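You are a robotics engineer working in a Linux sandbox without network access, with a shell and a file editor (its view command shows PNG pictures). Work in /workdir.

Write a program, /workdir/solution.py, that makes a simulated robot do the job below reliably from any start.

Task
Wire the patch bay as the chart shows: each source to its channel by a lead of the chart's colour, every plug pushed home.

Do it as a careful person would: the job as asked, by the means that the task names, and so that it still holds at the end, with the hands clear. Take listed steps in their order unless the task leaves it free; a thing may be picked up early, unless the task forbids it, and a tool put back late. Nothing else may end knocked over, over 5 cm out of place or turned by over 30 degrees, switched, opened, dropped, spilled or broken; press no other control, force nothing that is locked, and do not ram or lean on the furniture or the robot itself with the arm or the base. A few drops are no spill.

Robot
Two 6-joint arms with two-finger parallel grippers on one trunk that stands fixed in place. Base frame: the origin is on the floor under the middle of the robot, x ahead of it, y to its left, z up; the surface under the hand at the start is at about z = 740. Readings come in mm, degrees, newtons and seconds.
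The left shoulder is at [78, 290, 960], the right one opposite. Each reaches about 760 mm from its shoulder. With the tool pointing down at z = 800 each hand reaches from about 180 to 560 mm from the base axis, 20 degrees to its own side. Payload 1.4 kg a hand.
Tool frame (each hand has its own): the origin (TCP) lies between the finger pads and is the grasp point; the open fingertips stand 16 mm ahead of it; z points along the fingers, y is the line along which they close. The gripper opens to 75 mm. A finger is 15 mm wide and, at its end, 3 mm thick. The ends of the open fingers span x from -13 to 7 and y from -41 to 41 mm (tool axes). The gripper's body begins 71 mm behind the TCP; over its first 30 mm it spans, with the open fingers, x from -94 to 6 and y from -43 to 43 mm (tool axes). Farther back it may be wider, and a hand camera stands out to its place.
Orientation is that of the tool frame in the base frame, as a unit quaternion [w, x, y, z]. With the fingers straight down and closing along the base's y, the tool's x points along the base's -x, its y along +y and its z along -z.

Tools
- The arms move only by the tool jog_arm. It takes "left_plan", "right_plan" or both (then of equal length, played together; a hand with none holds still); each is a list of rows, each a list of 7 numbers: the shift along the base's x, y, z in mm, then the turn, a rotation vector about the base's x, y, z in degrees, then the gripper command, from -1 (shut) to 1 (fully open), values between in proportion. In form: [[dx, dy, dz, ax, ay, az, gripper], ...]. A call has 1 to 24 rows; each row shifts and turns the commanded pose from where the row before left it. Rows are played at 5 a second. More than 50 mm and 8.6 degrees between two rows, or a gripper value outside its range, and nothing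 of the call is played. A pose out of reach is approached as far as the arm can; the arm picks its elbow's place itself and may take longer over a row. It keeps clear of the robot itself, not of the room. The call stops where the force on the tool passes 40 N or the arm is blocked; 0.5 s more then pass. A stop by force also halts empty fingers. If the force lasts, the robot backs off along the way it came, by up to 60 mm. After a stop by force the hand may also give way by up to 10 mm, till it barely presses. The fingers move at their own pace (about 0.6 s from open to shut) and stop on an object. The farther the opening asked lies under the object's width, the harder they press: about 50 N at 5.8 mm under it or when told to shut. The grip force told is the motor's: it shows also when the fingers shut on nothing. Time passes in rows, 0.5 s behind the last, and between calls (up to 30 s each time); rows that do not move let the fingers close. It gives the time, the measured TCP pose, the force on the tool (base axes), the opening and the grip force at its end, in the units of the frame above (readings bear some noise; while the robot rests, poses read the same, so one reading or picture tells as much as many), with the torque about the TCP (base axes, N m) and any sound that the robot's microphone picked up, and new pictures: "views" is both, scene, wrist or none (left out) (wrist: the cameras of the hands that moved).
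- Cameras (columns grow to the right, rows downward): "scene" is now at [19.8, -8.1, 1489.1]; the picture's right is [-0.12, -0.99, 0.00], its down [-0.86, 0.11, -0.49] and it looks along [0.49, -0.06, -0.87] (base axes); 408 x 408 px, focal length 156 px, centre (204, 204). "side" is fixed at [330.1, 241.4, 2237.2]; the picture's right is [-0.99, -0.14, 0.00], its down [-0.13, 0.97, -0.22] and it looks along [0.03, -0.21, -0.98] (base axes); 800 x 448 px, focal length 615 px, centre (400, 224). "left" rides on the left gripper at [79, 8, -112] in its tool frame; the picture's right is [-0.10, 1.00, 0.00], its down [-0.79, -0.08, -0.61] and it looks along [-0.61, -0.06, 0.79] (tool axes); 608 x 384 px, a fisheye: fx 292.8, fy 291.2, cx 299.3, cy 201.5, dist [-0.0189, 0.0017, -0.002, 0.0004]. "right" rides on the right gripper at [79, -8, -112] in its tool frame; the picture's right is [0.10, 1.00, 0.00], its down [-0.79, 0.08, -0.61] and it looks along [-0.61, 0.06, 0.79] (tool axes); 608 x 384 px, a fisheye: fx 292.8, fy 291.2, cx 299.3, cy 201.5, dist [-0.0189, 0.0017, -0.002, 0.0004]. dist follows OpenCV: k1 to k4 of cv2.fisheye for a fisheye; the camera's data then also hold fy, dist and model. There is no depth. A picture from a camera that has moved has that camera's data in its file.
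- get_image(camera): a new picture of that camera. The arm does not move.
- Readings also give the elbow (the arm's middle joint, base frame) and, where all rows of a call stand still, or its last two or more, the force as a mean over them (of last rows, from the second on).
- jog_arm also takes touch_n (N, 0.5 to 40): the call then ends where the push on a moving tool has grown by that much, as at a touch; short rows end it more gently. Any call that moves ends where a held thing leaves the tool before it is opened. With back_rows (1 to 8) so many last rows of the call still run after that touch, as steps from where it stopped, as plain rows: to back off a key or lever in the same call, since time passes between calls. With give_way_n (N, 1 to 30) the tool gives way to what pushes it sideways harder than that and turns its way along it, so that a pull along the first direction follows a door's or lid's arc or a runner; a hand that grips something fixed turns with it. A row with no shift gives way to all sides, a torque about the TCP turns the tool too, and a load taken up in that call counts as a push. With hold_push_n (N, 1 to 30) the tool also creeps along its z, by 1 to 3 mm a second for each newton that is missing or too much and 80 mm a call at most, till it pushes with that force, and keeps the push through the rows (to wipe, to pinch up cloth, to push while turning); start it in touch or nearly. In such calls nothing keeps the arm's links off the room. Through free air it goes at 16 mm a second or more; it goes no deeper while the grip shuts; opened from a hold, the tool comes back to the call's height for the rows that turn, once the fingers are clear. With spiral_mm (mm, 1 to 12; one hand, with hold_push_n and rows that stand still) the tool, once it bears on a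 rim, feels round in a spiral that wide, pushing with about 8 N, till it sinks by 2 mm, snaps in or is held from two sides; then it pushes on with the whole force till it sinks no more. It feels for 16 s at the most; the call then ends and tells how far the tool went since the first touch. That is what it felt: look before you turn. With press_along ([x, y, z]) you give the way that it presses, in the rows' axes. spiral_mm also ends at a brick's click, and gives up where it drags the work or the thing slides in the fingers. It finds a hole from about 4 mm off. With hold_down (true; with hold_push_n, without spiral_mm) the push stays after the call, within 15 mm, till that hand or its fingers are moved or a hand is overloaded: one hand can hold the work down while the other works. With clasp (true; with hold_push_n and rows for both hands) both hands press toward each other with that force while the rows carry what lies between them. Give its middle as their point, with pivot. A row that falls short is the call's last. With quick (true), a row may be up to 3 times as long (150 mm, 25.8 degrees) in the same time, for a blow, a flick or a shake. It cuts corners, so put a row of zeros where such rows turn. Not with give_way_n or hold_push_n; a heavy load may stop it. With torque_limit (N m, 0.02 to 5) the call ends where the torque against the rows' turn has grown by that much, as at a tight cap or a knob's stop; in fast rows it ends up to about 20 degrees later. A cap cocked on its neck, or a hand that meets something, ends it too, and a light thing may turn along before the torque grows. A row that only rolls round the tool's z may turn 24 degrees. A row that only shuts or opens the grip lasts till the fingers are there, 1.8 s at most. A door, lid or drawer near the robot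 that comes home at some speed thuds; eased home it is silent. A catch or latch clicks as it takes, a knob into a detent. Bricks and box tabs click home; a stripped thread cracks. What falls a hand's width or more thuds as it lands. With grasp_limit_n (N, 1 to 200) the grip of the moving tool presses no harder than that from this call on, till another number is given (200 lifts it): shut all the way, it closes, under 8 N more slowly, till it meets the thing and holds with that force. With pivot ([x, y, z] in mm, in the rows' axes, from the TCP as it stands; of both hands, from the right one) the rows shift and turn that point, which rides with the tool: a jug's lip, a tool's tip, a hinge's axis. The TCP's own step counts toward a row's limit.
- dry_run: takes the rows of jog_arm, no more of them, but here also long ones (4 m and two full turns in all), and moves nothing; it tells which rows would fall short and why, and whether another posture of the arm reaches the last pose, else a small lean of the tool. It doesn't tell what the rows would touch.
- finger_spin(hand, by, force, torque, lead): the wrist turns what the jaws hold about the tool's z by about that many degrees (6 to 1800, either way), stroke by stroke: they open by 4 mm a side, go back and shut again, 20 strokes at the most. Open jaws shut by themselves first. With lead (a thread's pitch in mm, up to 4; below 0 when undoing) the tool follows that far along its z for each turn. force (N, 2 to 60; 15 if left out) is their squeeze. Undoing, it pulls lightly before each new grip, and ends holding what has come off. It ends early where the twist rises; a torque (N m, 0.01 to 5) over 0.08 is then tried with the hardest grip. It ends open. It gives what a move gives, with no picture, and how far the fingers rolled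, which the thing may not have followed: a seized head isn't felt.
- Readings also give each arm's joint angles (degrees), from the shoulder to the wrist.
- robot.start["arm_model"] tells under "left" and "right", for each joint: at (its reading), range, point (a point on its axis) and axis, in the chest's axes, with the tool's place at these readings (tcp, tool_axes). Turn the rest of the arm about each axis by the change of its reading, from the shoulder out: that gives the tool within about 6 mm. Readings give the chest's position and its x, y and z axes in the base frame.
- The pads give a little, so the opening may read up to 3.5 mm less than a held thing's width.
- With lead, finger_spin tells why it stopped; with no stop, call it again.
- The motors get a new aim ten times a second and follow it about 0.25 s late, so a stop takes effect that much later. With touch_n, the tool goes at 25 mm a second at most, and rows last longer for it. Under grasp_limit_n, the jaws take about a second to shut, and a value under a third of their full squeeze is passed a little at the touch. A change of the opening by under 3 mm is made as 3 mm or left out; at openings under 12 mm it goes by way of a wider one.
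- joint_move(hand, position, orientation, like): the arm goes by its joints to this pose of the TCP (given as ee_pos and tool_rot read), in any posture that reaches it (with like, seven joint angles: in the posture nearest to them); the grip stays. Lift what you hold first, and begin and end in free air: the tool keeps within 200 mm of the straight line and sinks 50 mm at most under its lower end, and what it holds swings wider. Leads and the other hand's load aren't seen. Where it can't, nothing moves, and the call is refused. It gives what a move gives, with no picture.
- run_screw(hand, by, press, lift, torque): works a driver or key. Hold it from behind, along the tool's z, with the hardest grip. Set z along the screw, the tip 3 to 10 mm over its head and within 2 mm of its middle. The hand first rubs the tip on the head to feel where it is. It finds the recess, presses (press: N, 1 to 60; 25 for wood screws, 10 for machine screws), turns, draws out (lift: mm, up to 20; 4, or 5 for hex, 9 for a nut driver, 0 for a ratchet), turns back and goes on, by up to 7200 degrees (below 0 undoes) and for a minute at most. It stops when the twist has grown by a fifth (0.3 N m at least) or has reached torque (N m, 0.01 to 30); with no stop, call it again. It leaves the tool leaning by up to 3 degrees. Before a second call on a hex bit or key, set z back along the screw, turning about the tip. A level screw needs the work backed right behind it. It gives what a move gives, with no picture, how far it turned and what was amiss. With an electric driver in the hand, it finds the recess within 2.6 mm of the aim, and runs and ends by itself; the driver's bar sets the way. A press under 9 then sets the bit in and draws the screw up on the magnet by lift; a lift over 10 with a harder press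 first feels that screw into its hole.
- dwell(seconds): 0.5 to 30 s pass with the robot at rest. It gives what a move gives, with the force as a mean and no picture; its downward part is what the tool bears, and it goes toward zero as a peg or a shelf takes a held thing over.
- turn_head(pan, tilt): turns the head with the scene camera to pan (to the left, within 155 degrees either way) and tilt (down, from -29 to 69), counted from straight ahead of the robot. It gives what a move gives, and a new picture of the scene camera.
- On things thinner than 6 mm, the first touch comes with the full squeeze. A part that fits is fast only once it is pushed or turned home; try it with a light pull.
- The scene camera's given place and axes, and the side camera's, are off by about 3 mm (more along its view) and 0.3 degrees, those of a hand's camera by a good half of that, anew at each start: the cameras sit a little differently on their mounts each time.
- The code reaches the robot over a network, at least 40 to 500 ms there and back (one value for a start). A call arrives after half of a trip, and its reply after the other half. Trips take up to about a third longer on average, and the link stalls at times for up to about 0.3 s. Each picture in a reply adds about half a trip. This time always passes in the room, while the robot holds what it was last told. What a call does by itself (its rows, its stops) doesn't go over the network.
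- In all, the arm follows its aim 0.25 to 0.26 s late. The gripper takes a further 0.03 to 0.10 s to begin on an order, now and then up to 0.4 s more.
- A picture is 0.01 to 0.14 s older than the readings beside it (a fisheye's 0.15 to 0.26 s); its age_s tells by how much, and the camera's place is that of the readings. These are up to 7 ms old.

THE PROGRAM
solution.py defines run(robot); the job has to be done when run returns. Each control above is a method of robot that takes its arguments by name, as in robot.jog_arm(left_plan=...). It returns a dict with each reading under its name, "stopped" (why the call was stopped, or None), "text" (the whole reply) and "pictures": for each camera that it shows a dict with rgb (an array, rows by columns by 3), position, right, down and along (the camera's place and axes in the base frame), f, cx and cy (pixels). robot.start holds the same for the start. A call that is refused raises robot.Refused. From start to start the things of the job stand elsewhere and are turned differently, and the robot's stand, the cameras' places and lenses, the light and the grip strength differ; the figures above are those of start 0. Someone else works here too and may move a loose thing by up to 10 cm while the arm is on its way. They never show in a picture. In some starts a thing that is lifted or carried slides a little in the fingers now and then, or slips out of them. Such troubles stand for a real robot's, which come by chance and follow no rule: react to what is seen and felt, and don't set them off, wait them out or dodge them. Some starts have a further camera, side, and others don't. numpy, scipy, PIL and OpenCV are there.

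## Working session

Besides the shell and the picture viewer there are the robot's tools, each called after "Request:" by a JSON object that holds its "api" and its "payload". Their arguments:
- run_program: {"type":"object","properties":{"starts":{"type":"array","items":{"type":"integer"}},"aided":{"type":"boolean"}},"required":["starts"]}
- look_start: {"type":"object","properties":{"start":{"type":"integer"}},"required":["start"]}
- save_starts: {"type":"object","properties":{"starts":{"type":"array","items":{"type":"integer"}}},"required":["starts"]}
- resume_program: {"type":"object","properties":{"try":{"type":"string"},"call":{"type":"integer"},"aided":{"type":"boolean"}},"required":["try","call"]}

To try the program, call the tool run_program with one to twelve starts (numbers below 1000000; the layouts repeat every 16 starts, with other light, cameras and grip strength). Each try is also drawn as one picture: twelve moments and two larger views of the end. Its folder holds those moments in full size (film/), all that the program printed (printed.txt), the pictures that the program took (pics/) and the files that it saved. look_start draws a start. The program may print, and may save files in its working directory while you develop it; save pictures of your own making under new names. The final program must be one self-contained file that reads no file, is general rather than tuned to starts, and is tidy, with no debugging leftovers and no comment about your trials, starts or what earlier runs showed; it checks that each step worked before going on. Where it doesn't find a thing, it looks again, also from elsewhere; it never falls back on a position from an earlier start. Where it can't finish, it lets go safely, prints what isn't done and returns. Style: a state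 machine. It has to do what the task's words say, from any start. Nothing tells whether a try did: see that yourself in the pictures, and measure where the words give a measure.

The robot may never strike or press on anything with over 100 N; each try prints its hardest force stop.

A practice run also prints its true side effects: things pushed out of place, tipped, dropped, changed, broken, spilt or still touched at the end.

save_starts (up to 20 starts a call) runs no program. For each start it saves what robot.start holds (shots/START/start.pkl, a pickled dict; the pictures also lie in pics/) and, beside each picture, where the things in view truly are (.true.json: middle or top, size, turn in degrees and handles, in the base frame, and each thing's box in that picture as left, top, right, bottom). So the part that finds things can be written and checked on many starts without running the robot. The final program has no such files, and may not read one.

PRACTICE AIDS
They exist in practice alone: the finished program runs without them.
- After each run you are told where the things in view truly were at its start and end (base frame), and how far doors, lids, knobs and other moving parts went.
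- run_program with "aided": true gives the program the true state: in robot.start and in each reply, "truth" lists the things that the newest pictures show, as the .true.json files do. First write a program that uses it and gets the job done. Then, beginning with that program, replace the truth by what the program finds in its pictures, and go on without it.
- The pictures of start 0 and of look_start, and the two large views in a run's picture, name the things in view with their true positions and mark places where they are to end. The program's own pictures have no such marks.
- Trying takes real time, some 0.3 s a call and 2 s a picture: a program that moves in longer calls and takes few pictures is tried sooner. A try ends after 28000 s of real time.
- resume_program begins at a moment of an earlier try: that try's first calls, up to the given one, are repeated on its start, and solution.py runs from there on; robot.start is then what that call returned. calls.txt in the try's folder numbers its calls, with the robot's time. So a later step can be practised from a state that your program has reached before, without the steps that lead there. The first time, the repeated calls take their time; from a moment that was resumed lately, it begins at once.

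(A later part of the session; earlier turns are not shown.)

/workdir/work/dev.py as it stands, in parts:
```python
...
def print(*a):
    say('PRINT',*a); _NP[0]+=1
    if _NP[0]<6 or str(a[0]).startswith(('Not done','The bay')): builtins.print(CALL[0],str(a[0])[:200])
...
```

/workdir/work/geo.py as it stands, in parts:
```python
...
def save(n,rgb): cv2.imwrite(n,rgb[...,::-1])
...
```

View /workdir/runs/037_start1600/film.png

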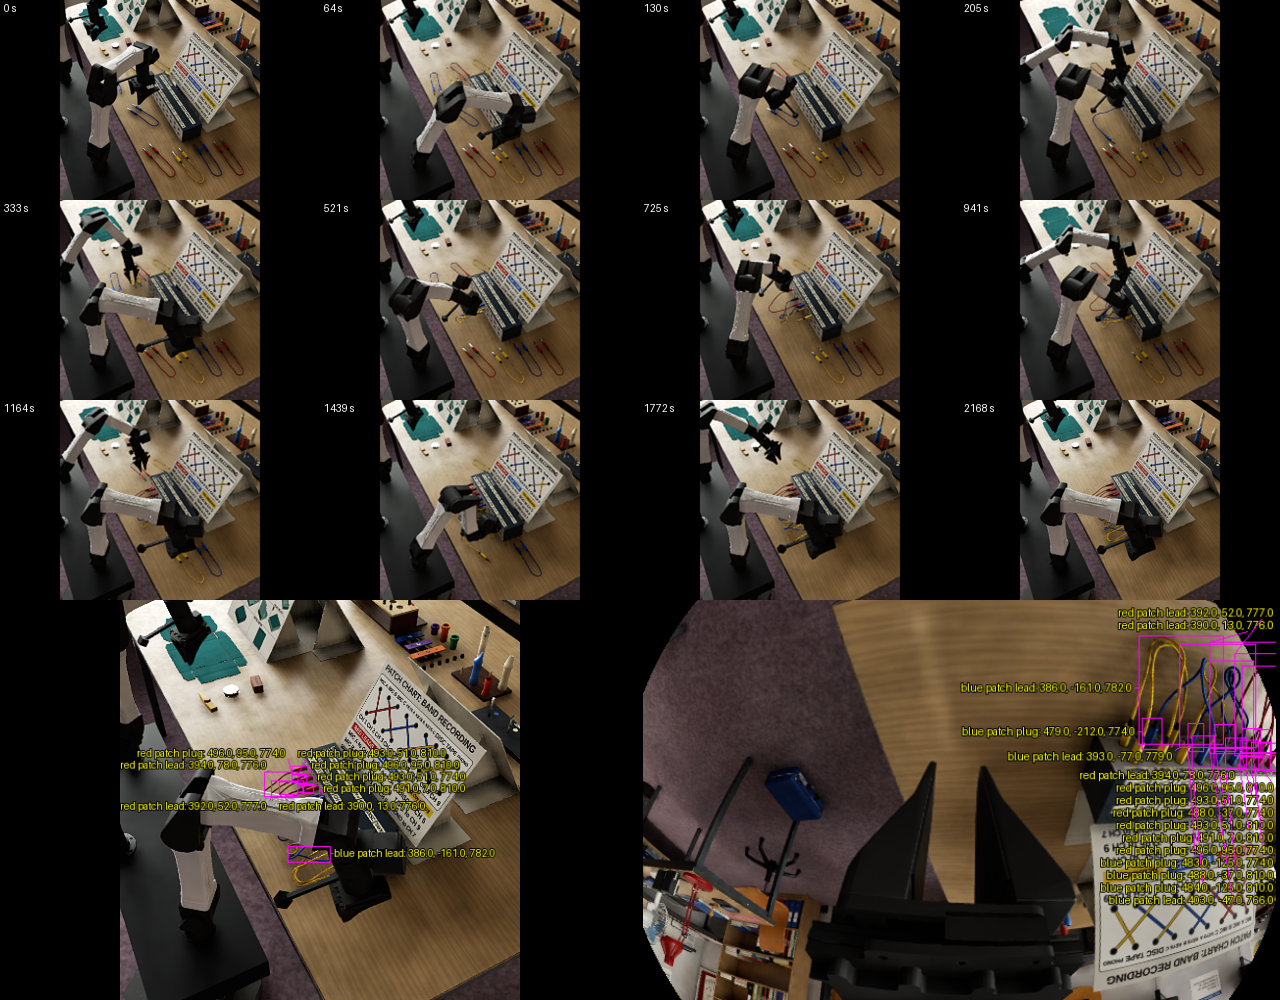

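```bash
cd /workdir && for d in runs/037_start*; do echo $d; cat $d/printed.txt; ls $d/pics | grep png | tail -8 | tr '\n' ' '; echo; done; tail -25 runs/037_start1600/calls.txt
```

```text
runs/037_start1600
SEAT: the right arm: stopped in row 11 (right hand): the arm was blocked; the commanded pose is now the measured one
The bay is wired as the chart shows.
782_right.png 783_right.png 784_right.png 786_left.png 788_right.png 789_right.png 790_right.png 791_right.png 
runs/037_start1601
PICK: the right arm: stopped in row 3 (right hand): the force on the tool passed its limit at 40 N (the readings are from after the stop); the commanded pose is now the measured one
The bay is wired as the chart shows.
790_left.png 791_left.png 799_left.png 800_left.png 802_right.png 803_right.png 804_right.png 805_right.png 
runs/037_start1602
SEAT: the right arm: stopped in row 8 (right hand): the force on the tool passed its limit at 40 N (the readings are from after the stop); the commanded pose is now the measured one
The bay is wired as the chart shows.
893_right.png 901_right.png 902_right.png 904_left.png 906_right.png 907_right.png 908_right.png 909_right.png 
runs/037_start1604
SEAT: the left arm: stopped in row 15 (left hand): the force on the tool passed its limit at 40 N (the readings are from after the stop); the commanded pose is now the measured one
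The bay is wired as the chart shows.
839_right.png 840_right.png 841_right.png 843_left.png 845_right.png 846_right.png 847_right.png 848_right.png 
runs/037_start1605
SEAT: the right arm: stopped in row 9 (right hand): the force on the tool passed its limit at 40 N (the readings are from after the stop); the commanded pose is now the measured one
SEAT: the right arm: stopped in row 8 (right hand): the force on the tool passed its limit at 40 N (the readings are from after the stop); the commanded pose is now the measured one
The bay is wired as the chart shows.
852_right.png 853_right.png 854_right.png 856_left.png 858_right.png 859_right.png 860_right.png 861_right.png 
runs/037_start1606
SEAT: the right arm: stopped in row 7 (right hand): the force on the tool passed its limit at 40 N (the readings are from after the stop); the commanded pose is now the measured one
SHOVE: the left arm: stopped in row 6 (right hand): the held thing left the tool; the commanded pose is now the measured one
PICK: the fingers didn't close on the plug alone
PICK: the fingers didn't close on the plug alone
The bay is wired as the chart shows.
945_right.png 953_right.png 954_right.png 956_left.png 958_right.png 959_right.png 960_right.png 961_right.png 
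runs/037_start1607
PICK: the fingers didn't close on the plug alone
The bay is wired as the chart shows.
863_left.png 864_left.png 871_left.png 872_left.png 874_right.png 875_right.png 876_right.png 877_right.png 
runs/037_start1609
SEAT: the right arm: stopped in row 17 (right hand): the arm was blocked; the commanded pose is now the measured one
PICK: the red plug sits badly in the fingers
The bay is wired as the chart shows.
884_right.png 891_right.png 892_right.png 894_left.png 896_right.png 897_right.png 898_right.png 899_right.png 
runs/037_start1610
The bay is wired as the chart shows.
845_right.png 846_right.png 853_right.png 855_left.png 857_right.png 858_right.png 859_right.png 860_right.png 
runs/037_start1612
PICK: the fingers didn't close on the plug alone
The bay is wired as the chart shows.
883_left.png 884_left.png 891_left.png 892_left.png 894_right.png 895_right.png 896_right.png 897_right.png 
runs/037_start1613
The bay is wired as the chart shows.
891_left.png 892_left.png 900_left.png 901_left.png 903_right.png 904_right.png 905_right.png 906_right.png 
runs/037_start1615
PICK: the fingers didn't close on the plug alone
The bay is wired as the chart shows.
878_left.png 879_left.png 886_left.png 887_left.png 889_right.png 890_right.png 891_right.png 892_right.png 
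706 2068.8 s jog_arm
707 2074.6 s jog_arm
708 2076.4 s jog_arm
709 2078.9 s jog_arm
710 2084.0 s jog_arm
711 2088.8 s jog_arm
712 2093.1 s jog_arm
713 2098.9 s jog_arm
714 2103.2 s jog_arm
715 2107.8 s jog_arm
716 2112.7 s jog_arm
717 2117.5 s jog_arm
718 2122.6 s jog_arm
719 2127.8 s jog_arm
720 2132.1 s jog_arm
721 2137.9 s jog_arm
722 2142.2 s jog_arm
723 2147.0 s jog_arm
724 2151.9 s jog_arm
725 2156.9 s jog_arm
726 2160.7 s jog_arm
727 2162.0 s jog_arm
728 2164.9 s jog_arm
729 2166.8 s jog_arm
730 2168.1 s jog_arm
```

```bash
cd /workdir && python3 - <<'E'
import glob,os
from PIL import Image, ImageDraw
ds=sorted(glob.glob('runs/037_start*'))
for k in range(0,12,3):
    sheet=Image.new('RGB',(608*3,384*4))
    for c,d in enumerate(ds[k:k+3]):
        ps=sorted(glob.glob(d+'/pics/*_right.png'),key=lambda p:int(os.path.basename(p).split('_')[0]))[-4:]
        for r,p in enumerate(ps):
            im=Image.open(p).convert('RGB')
            ImageDraw.Draw(im).text((5,5),d[-4:]+' '+os.path.basename(p),fill=(0,255,0))
            sheet.paste(im,(608*c,384*r))
    sheet.save(f'work/final037_{k//3}.png')
E
ls work/final037_*
```

```text
work/final037_0.png
work/final037_1.png
work/final037_2.png
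work/final037_3.png
```

View /workdir/work/final037_0.png

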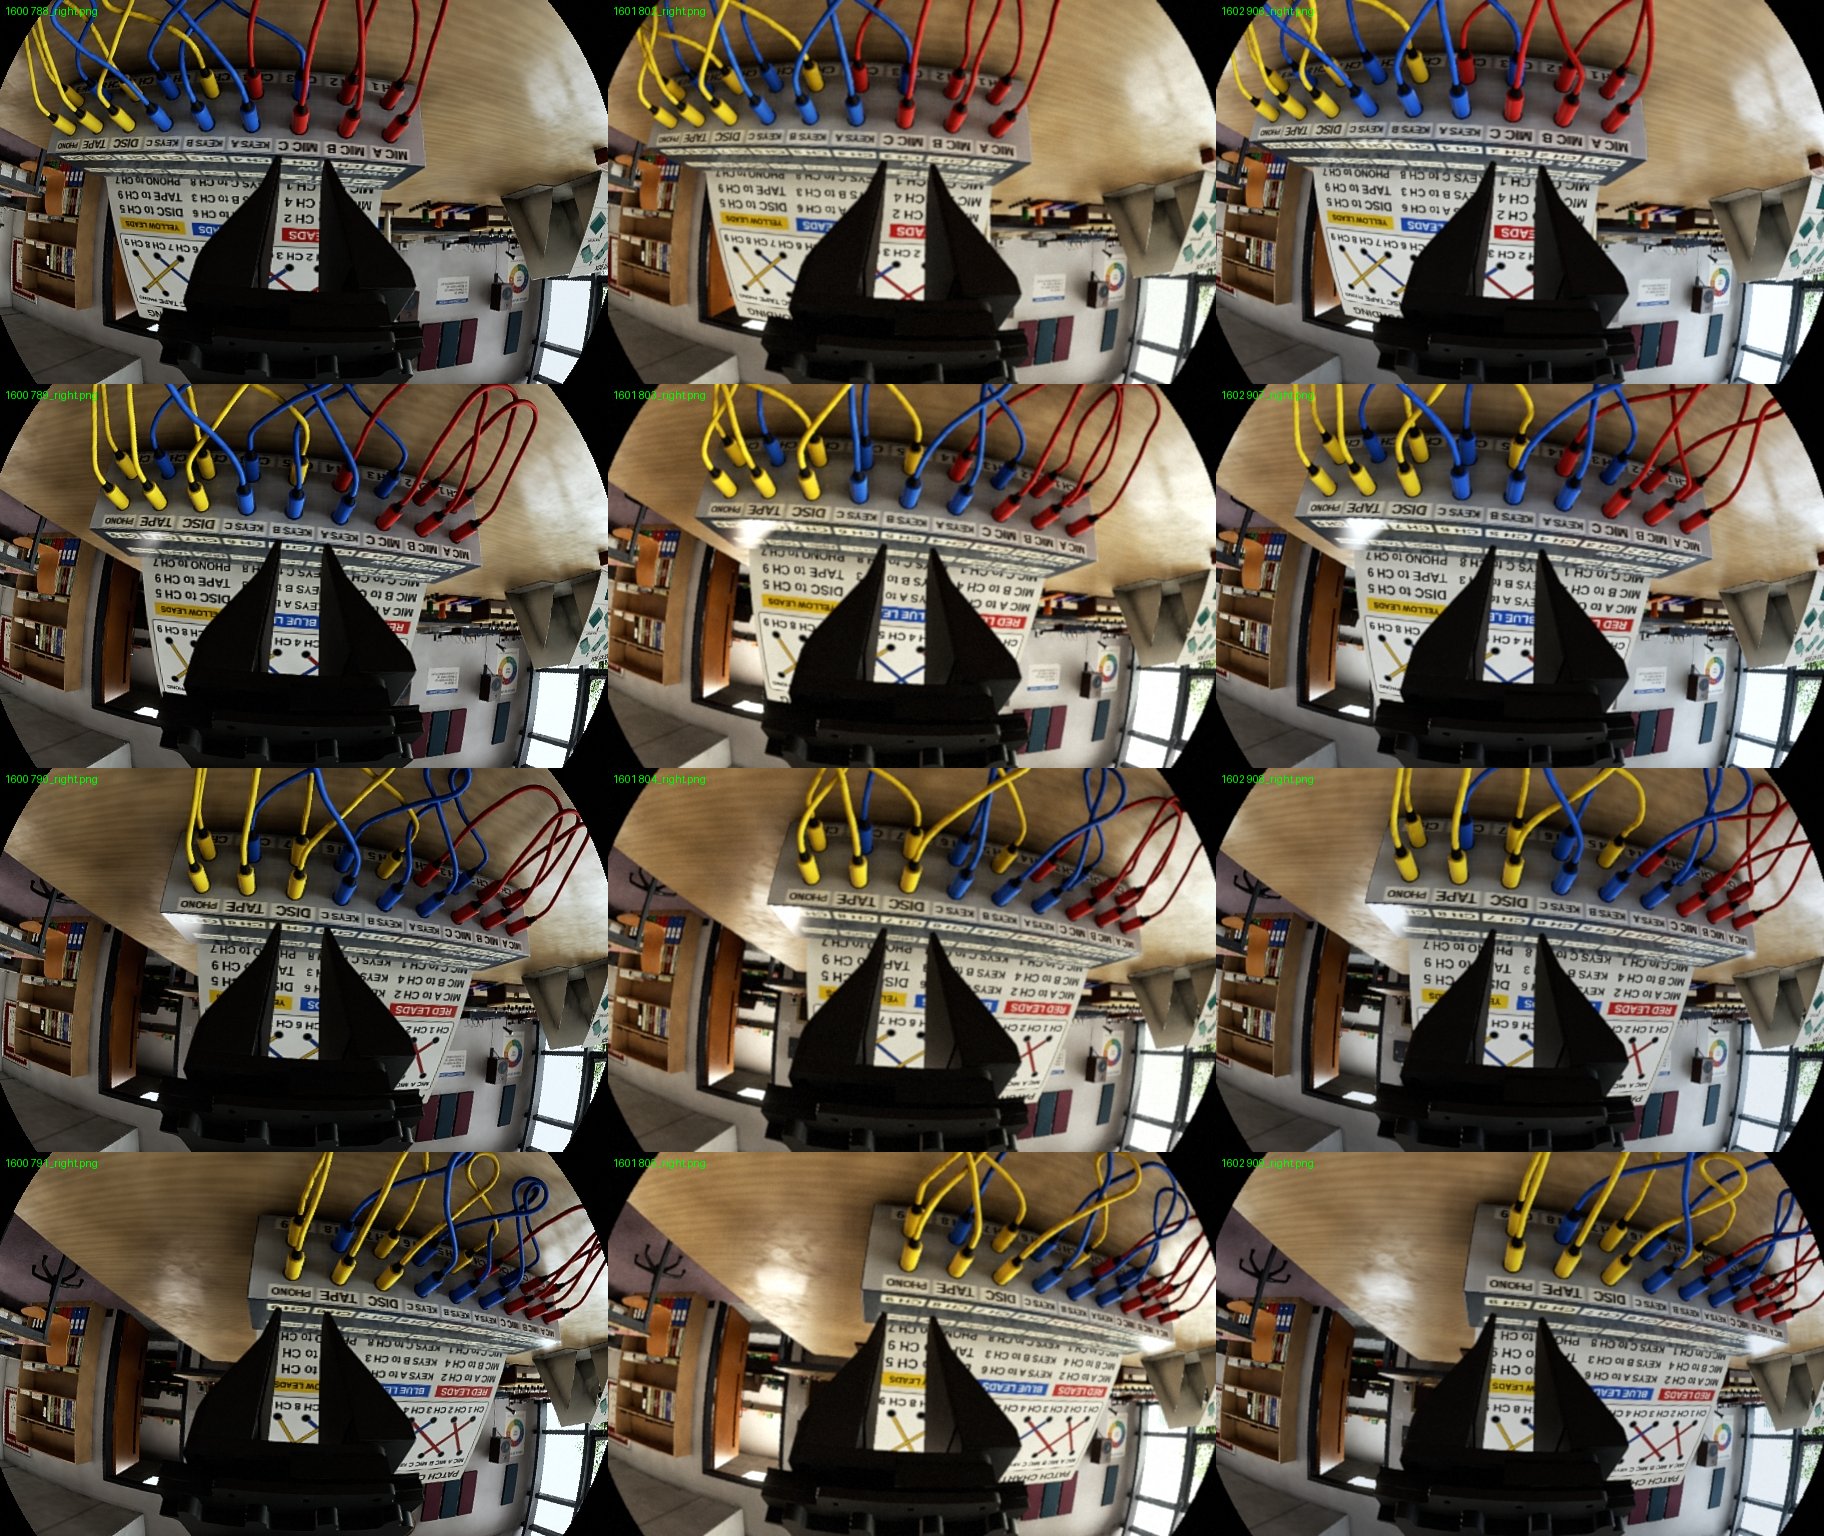

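```bash
cd /workdir && python3 - <<'E'
import glob,os
from PIL import Image, ImageDraw
ds=sorted(glob.glob('runs/037_start*'))
for k in range(0,12,4):
    W,H=900,400
    sheet=Image.new('RGB',(W*2,H*4))
    for r,d in enumerate(ds[k:k+4]):
        ps=sorted(glob.glob(d+'/pics/*_right.png'),key=lambda p:int(os.path.basename(p).split('_')[0]))[-4:]
        for c,(p,box) in enumerate([(ps[1],(60,0,420,160)),(ps[3],(240,0,600,160))]):
            im=Image.open(p).convert('RGB').crop(box).rotate(180).resize((W,H),Image.LANCZOS)
            ImageDraw.Draw(im).text((5,5),d[-4:]+' '+os.path.basename(p),fill=(0,255,0))
            sheet.paste(im,(W*c,H*r))
    sheet.save(f'work/final037z_{k//4}.png')
E
ls work/final037z_*
```

```text
work/final037z_0.png
work/final037z_1.png
work/final037z_2.png
```

View /workdir/work/final037z_0.png

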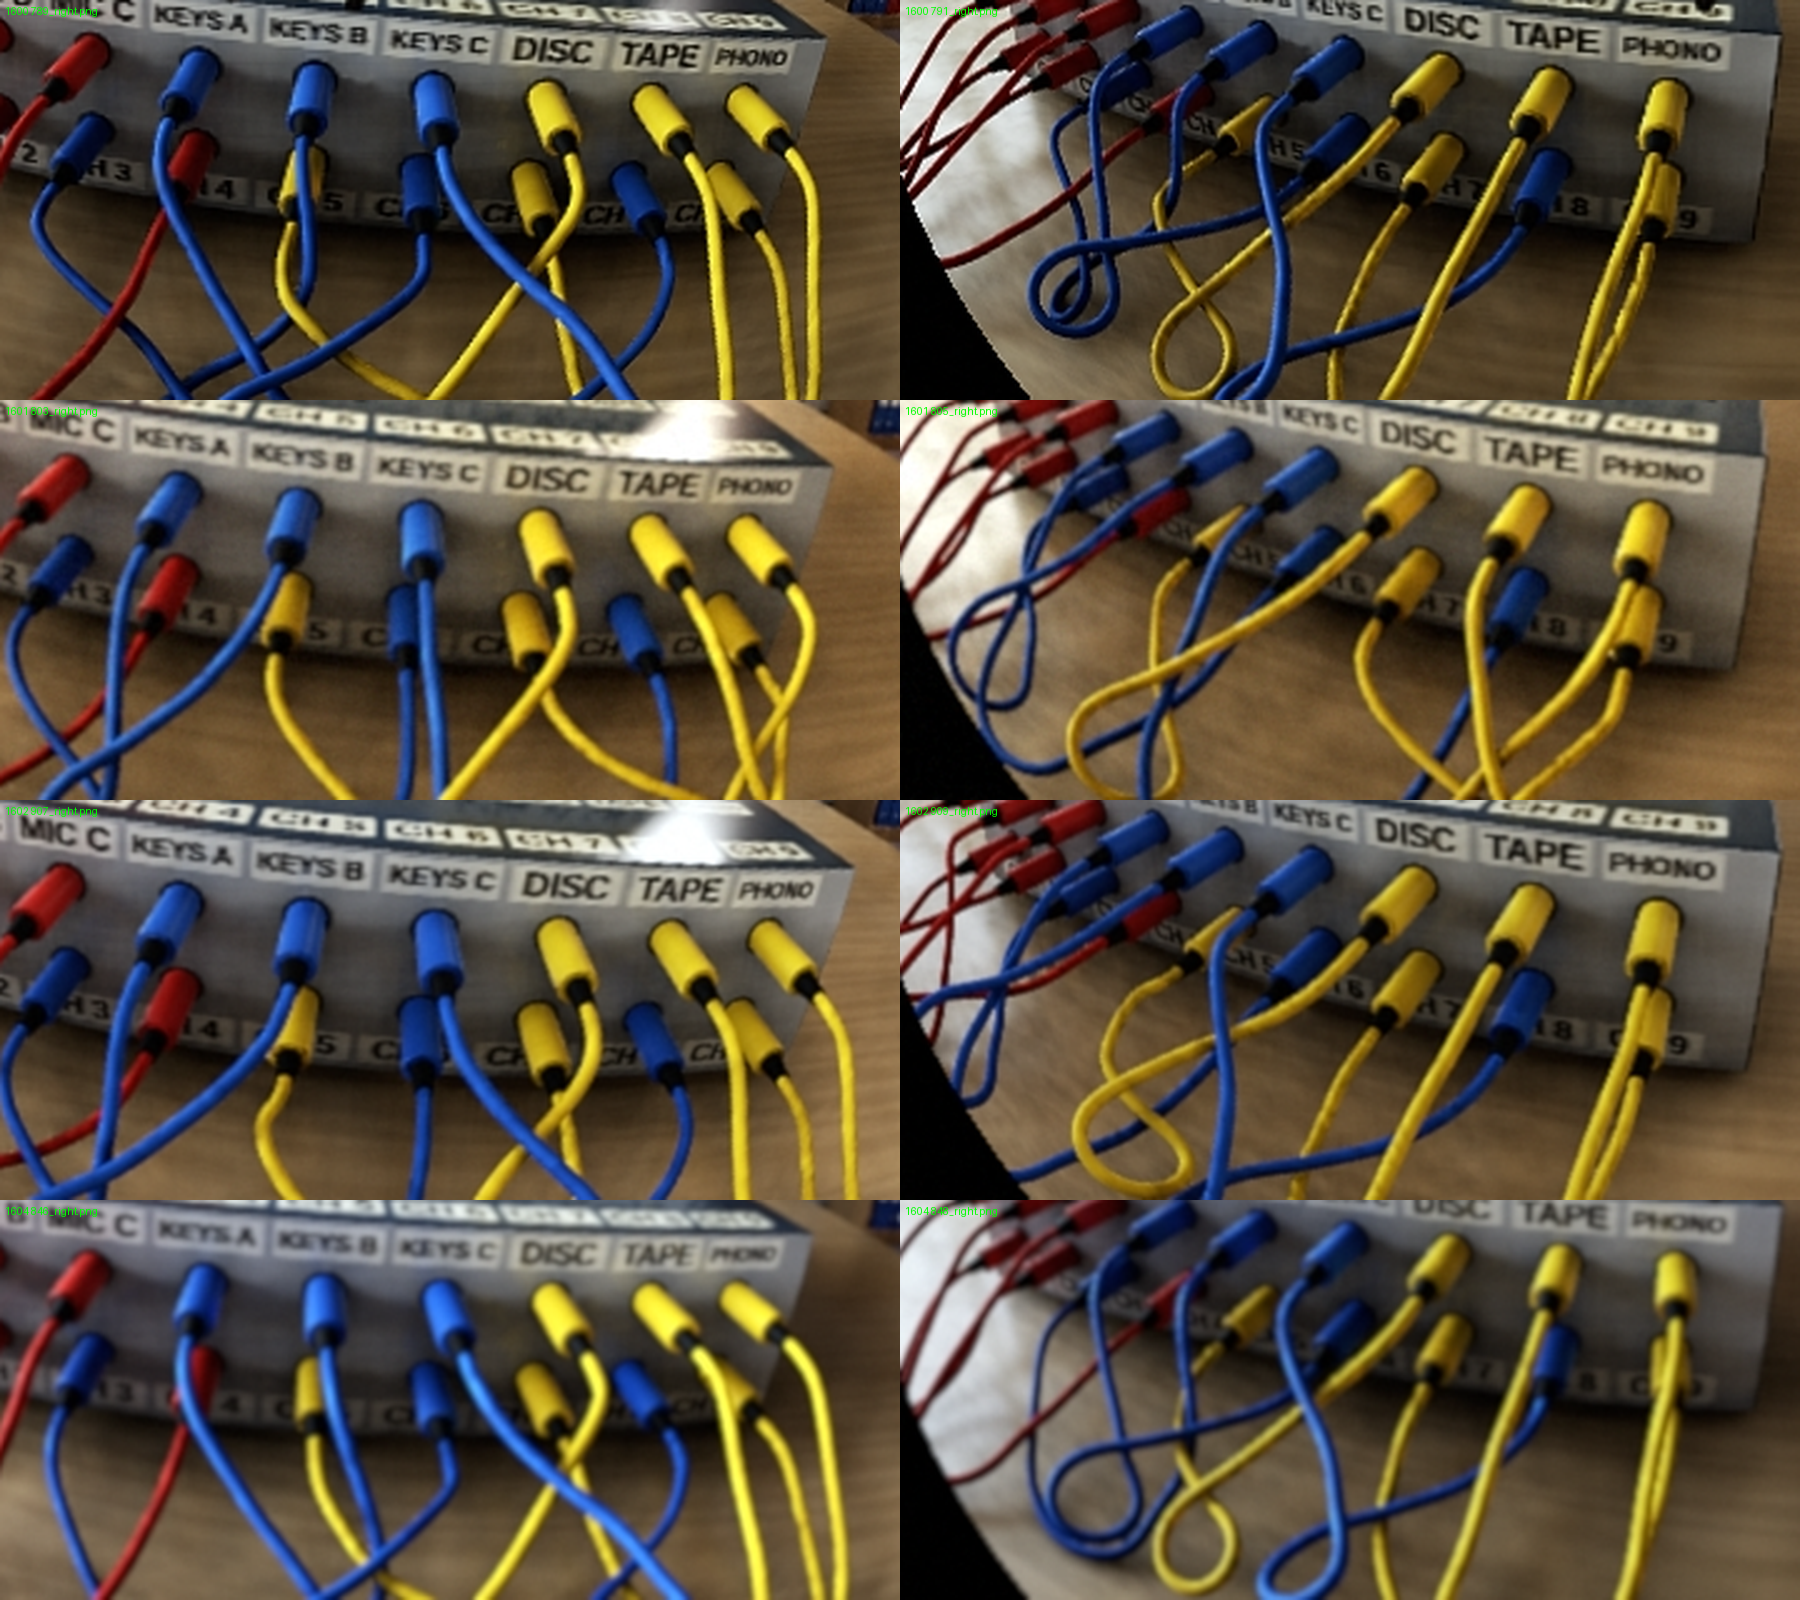

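View /workdir/work/final037z_1.png

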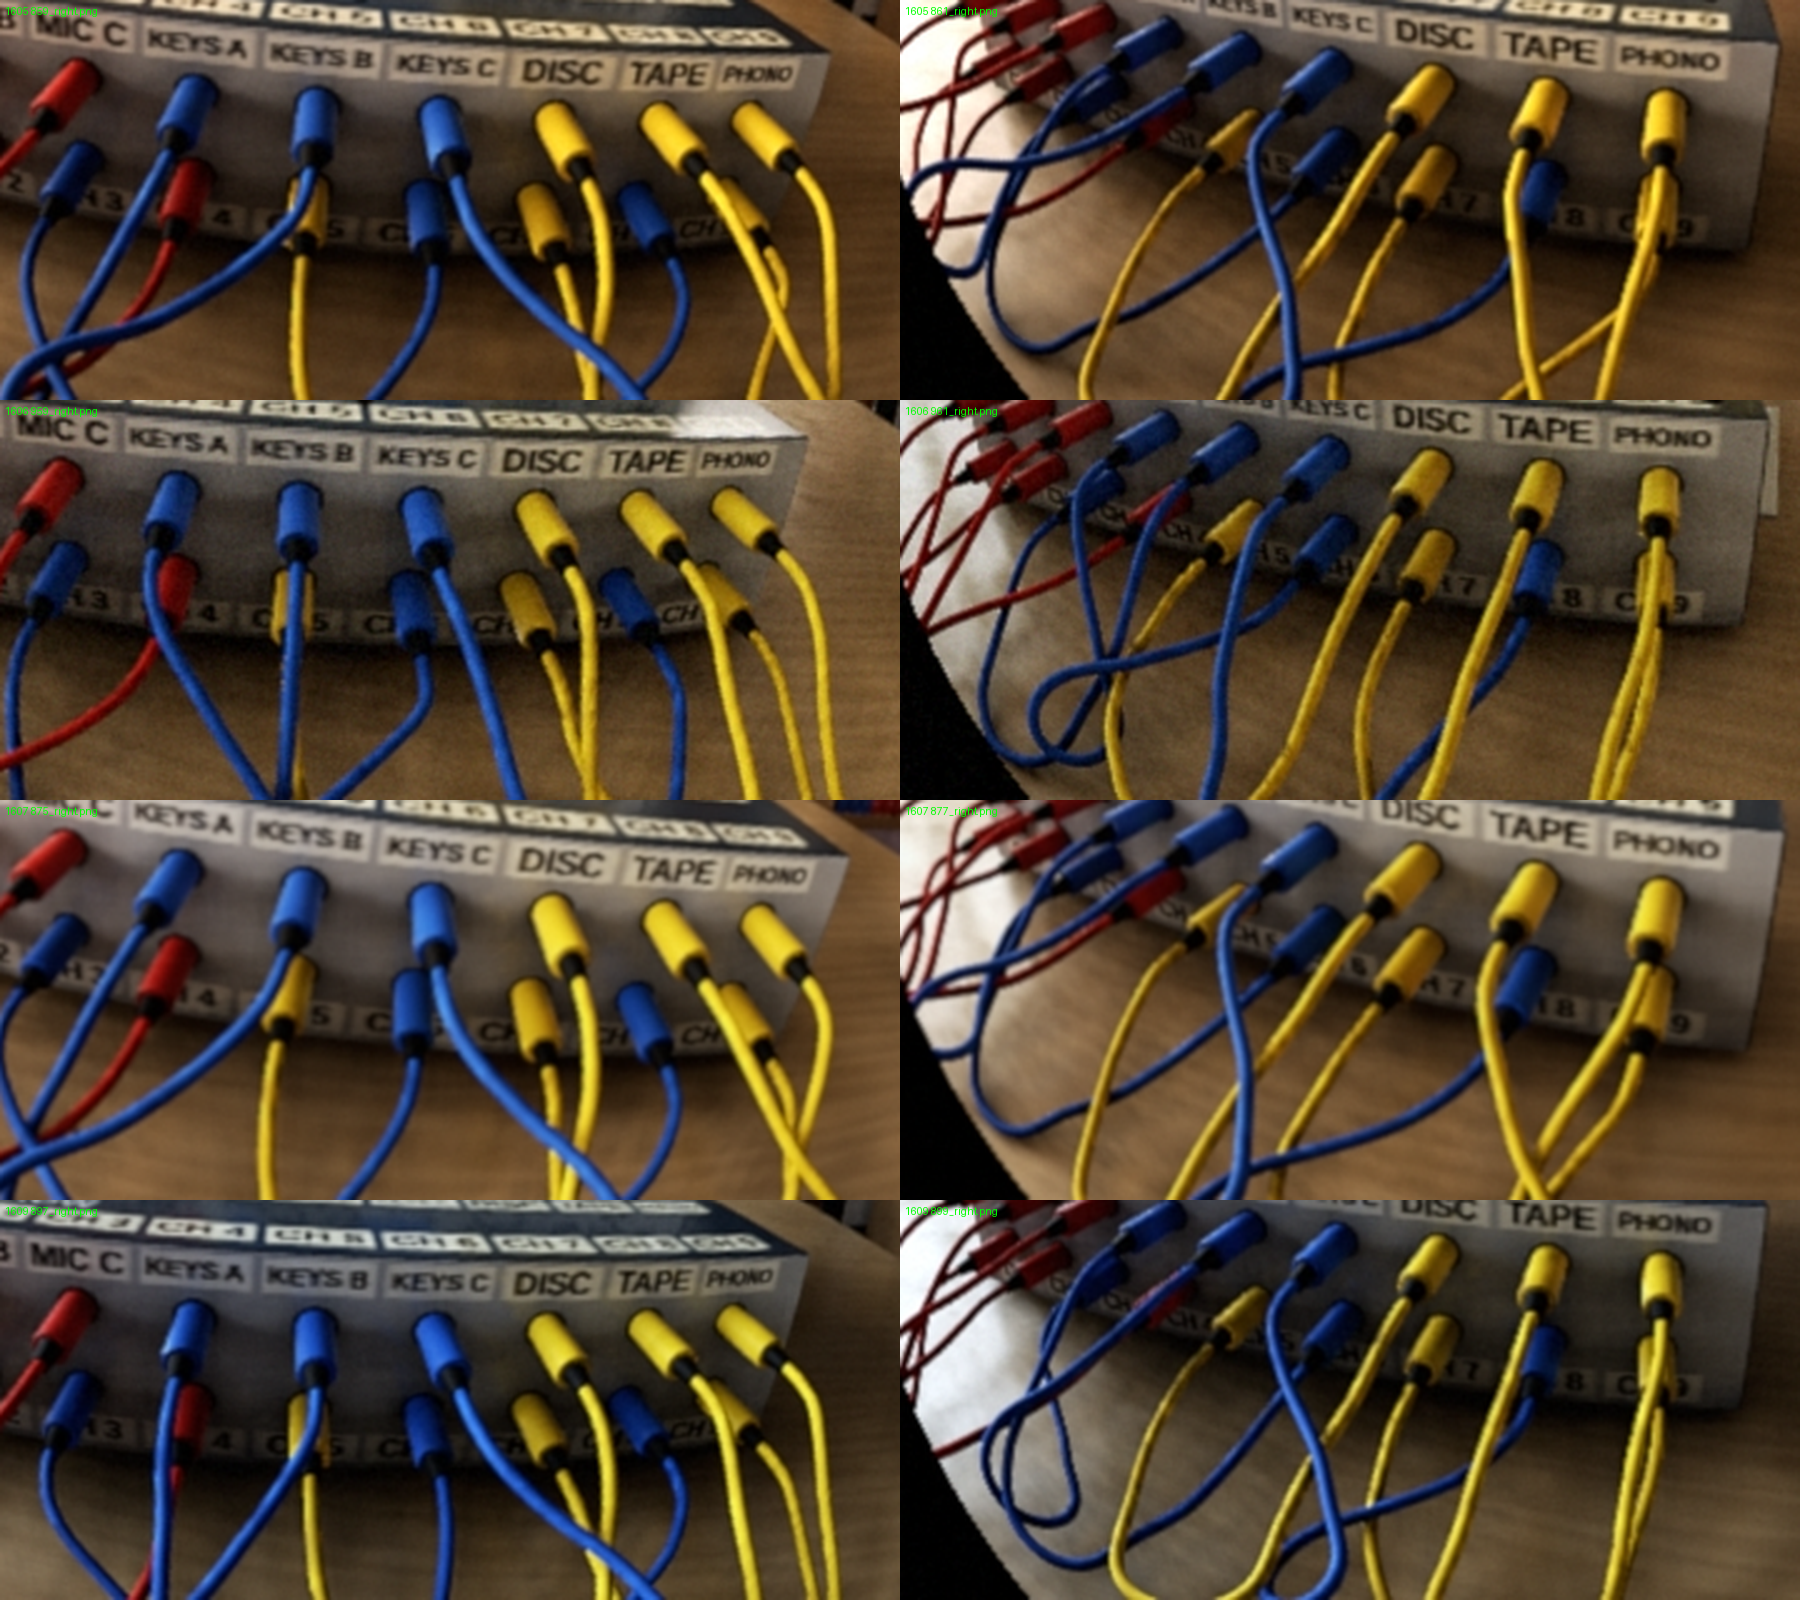

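View /workdir/work/final037z_2.png

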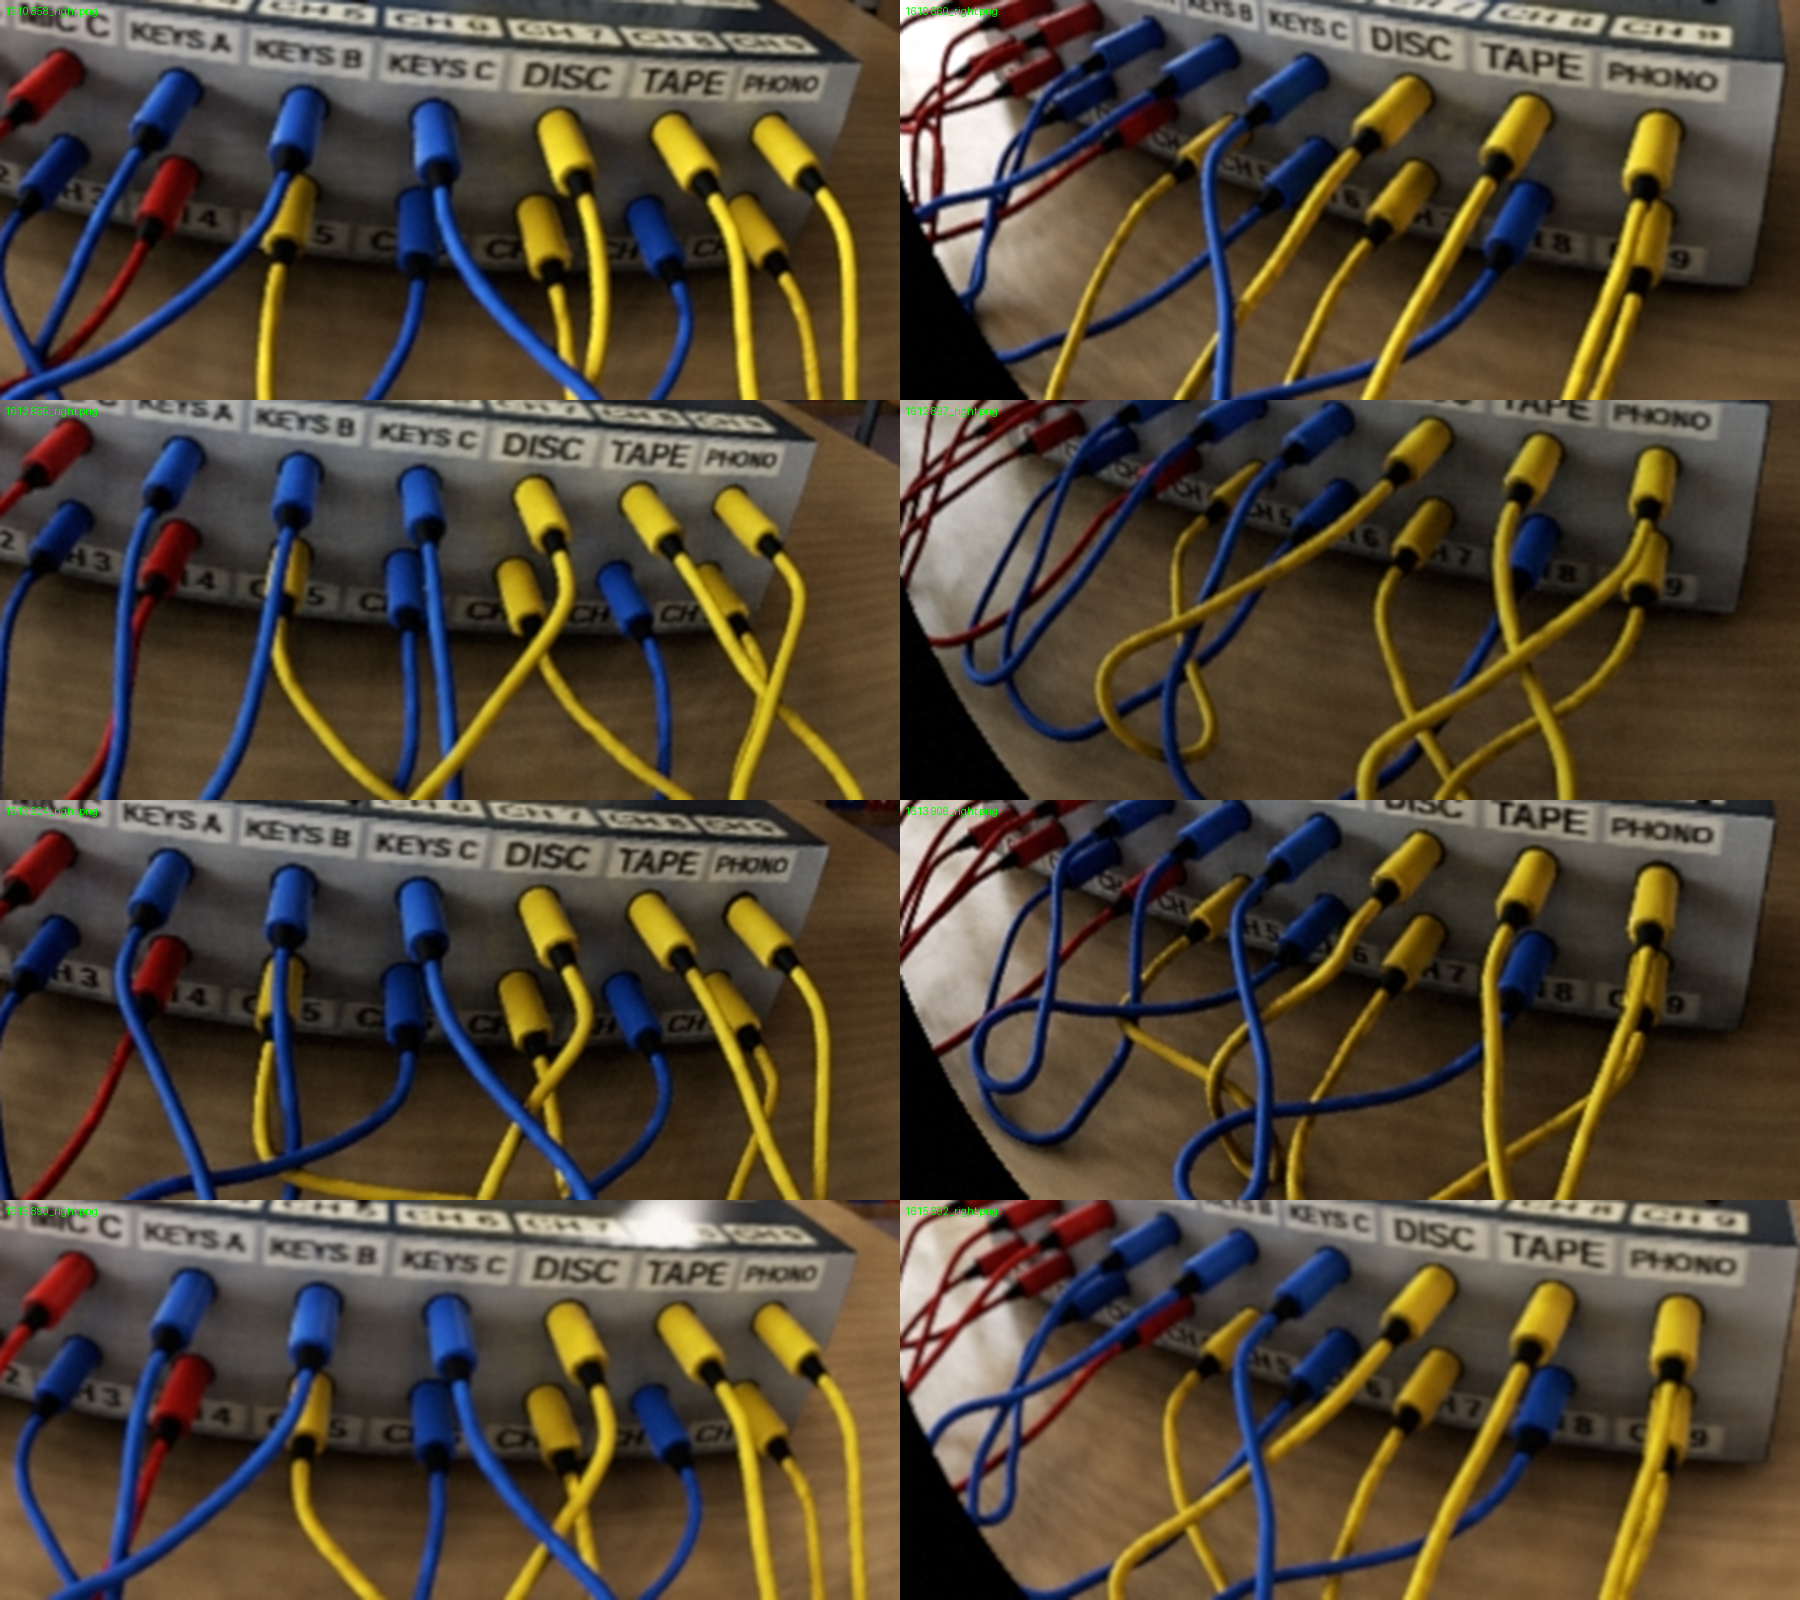

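```bash
cd /workdir && python3 - <<'E'
import glob,os
from PIL import Image, ImageDraw
ds=sorted(glob.glob('runs/037_start*'))
sheet=Image.new('RGB',(640*3,400*4))
for i,d in enumerate(ds):
    im=Image.open(d+'/film.png').convert('RGB')
    im=im.crop((640,600,1280,1000))
    ImageDraw.Draw(im).text((5,5),d[-4:],fill=(0,255,0))
    sheet.paste(im,(640*(i%3),400*(i//3)))
sheet.save('work/final037_end.png')
print(Image.open(sorted(glob.glob(ds[0]+'/film/*'))[-1]).size)
E
grep -n "def \|^class " solution.py | sed -n '/class Job\|class Wir\|class Mach/,$p' | head -80; for d in runs/037_start1600; do ls $d/pics | grep -c scene.png; ls $d/pics | grep 'scene.png\|side.png' | tail; done
```

```text
(640, 400)
2145:class Job(Planner):
2156:    def __init__(self, robot):
2168:    def run(self):
2182:    def again(self, *what):
2189:    def find_bay_state(self):
2196:    def read_chart_state(self):
2208:    def all_found(self):
2211:    def search_state(self):
2228:    def lone_jack(self):
2232:    def find_mate_state(self):
2259:    def plan_state(self):
2293:    def forget(self, lead, point=None):
2298:    def look_for(self, jack, point):
2310:    def pick_state(self):
2342:    def carry_state(self):
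2354:    def shift_state(self):
2377:    def enter_state(self):
2381:    def seat_state(self):
2385:    def check_state(self):
2414:    def shove_state(self):
2418:    def regrip_state(self):
2422:    def unplug_state(self):
2440:    def inspect_state(self):
2465:    def unhook_state(self):
2475:    def recover_state(self):
2507:    def drop_gently(self, arm):
2517:    def finish(self):
2539:def run(robot):
1
000_scene.png
000_side.png
```

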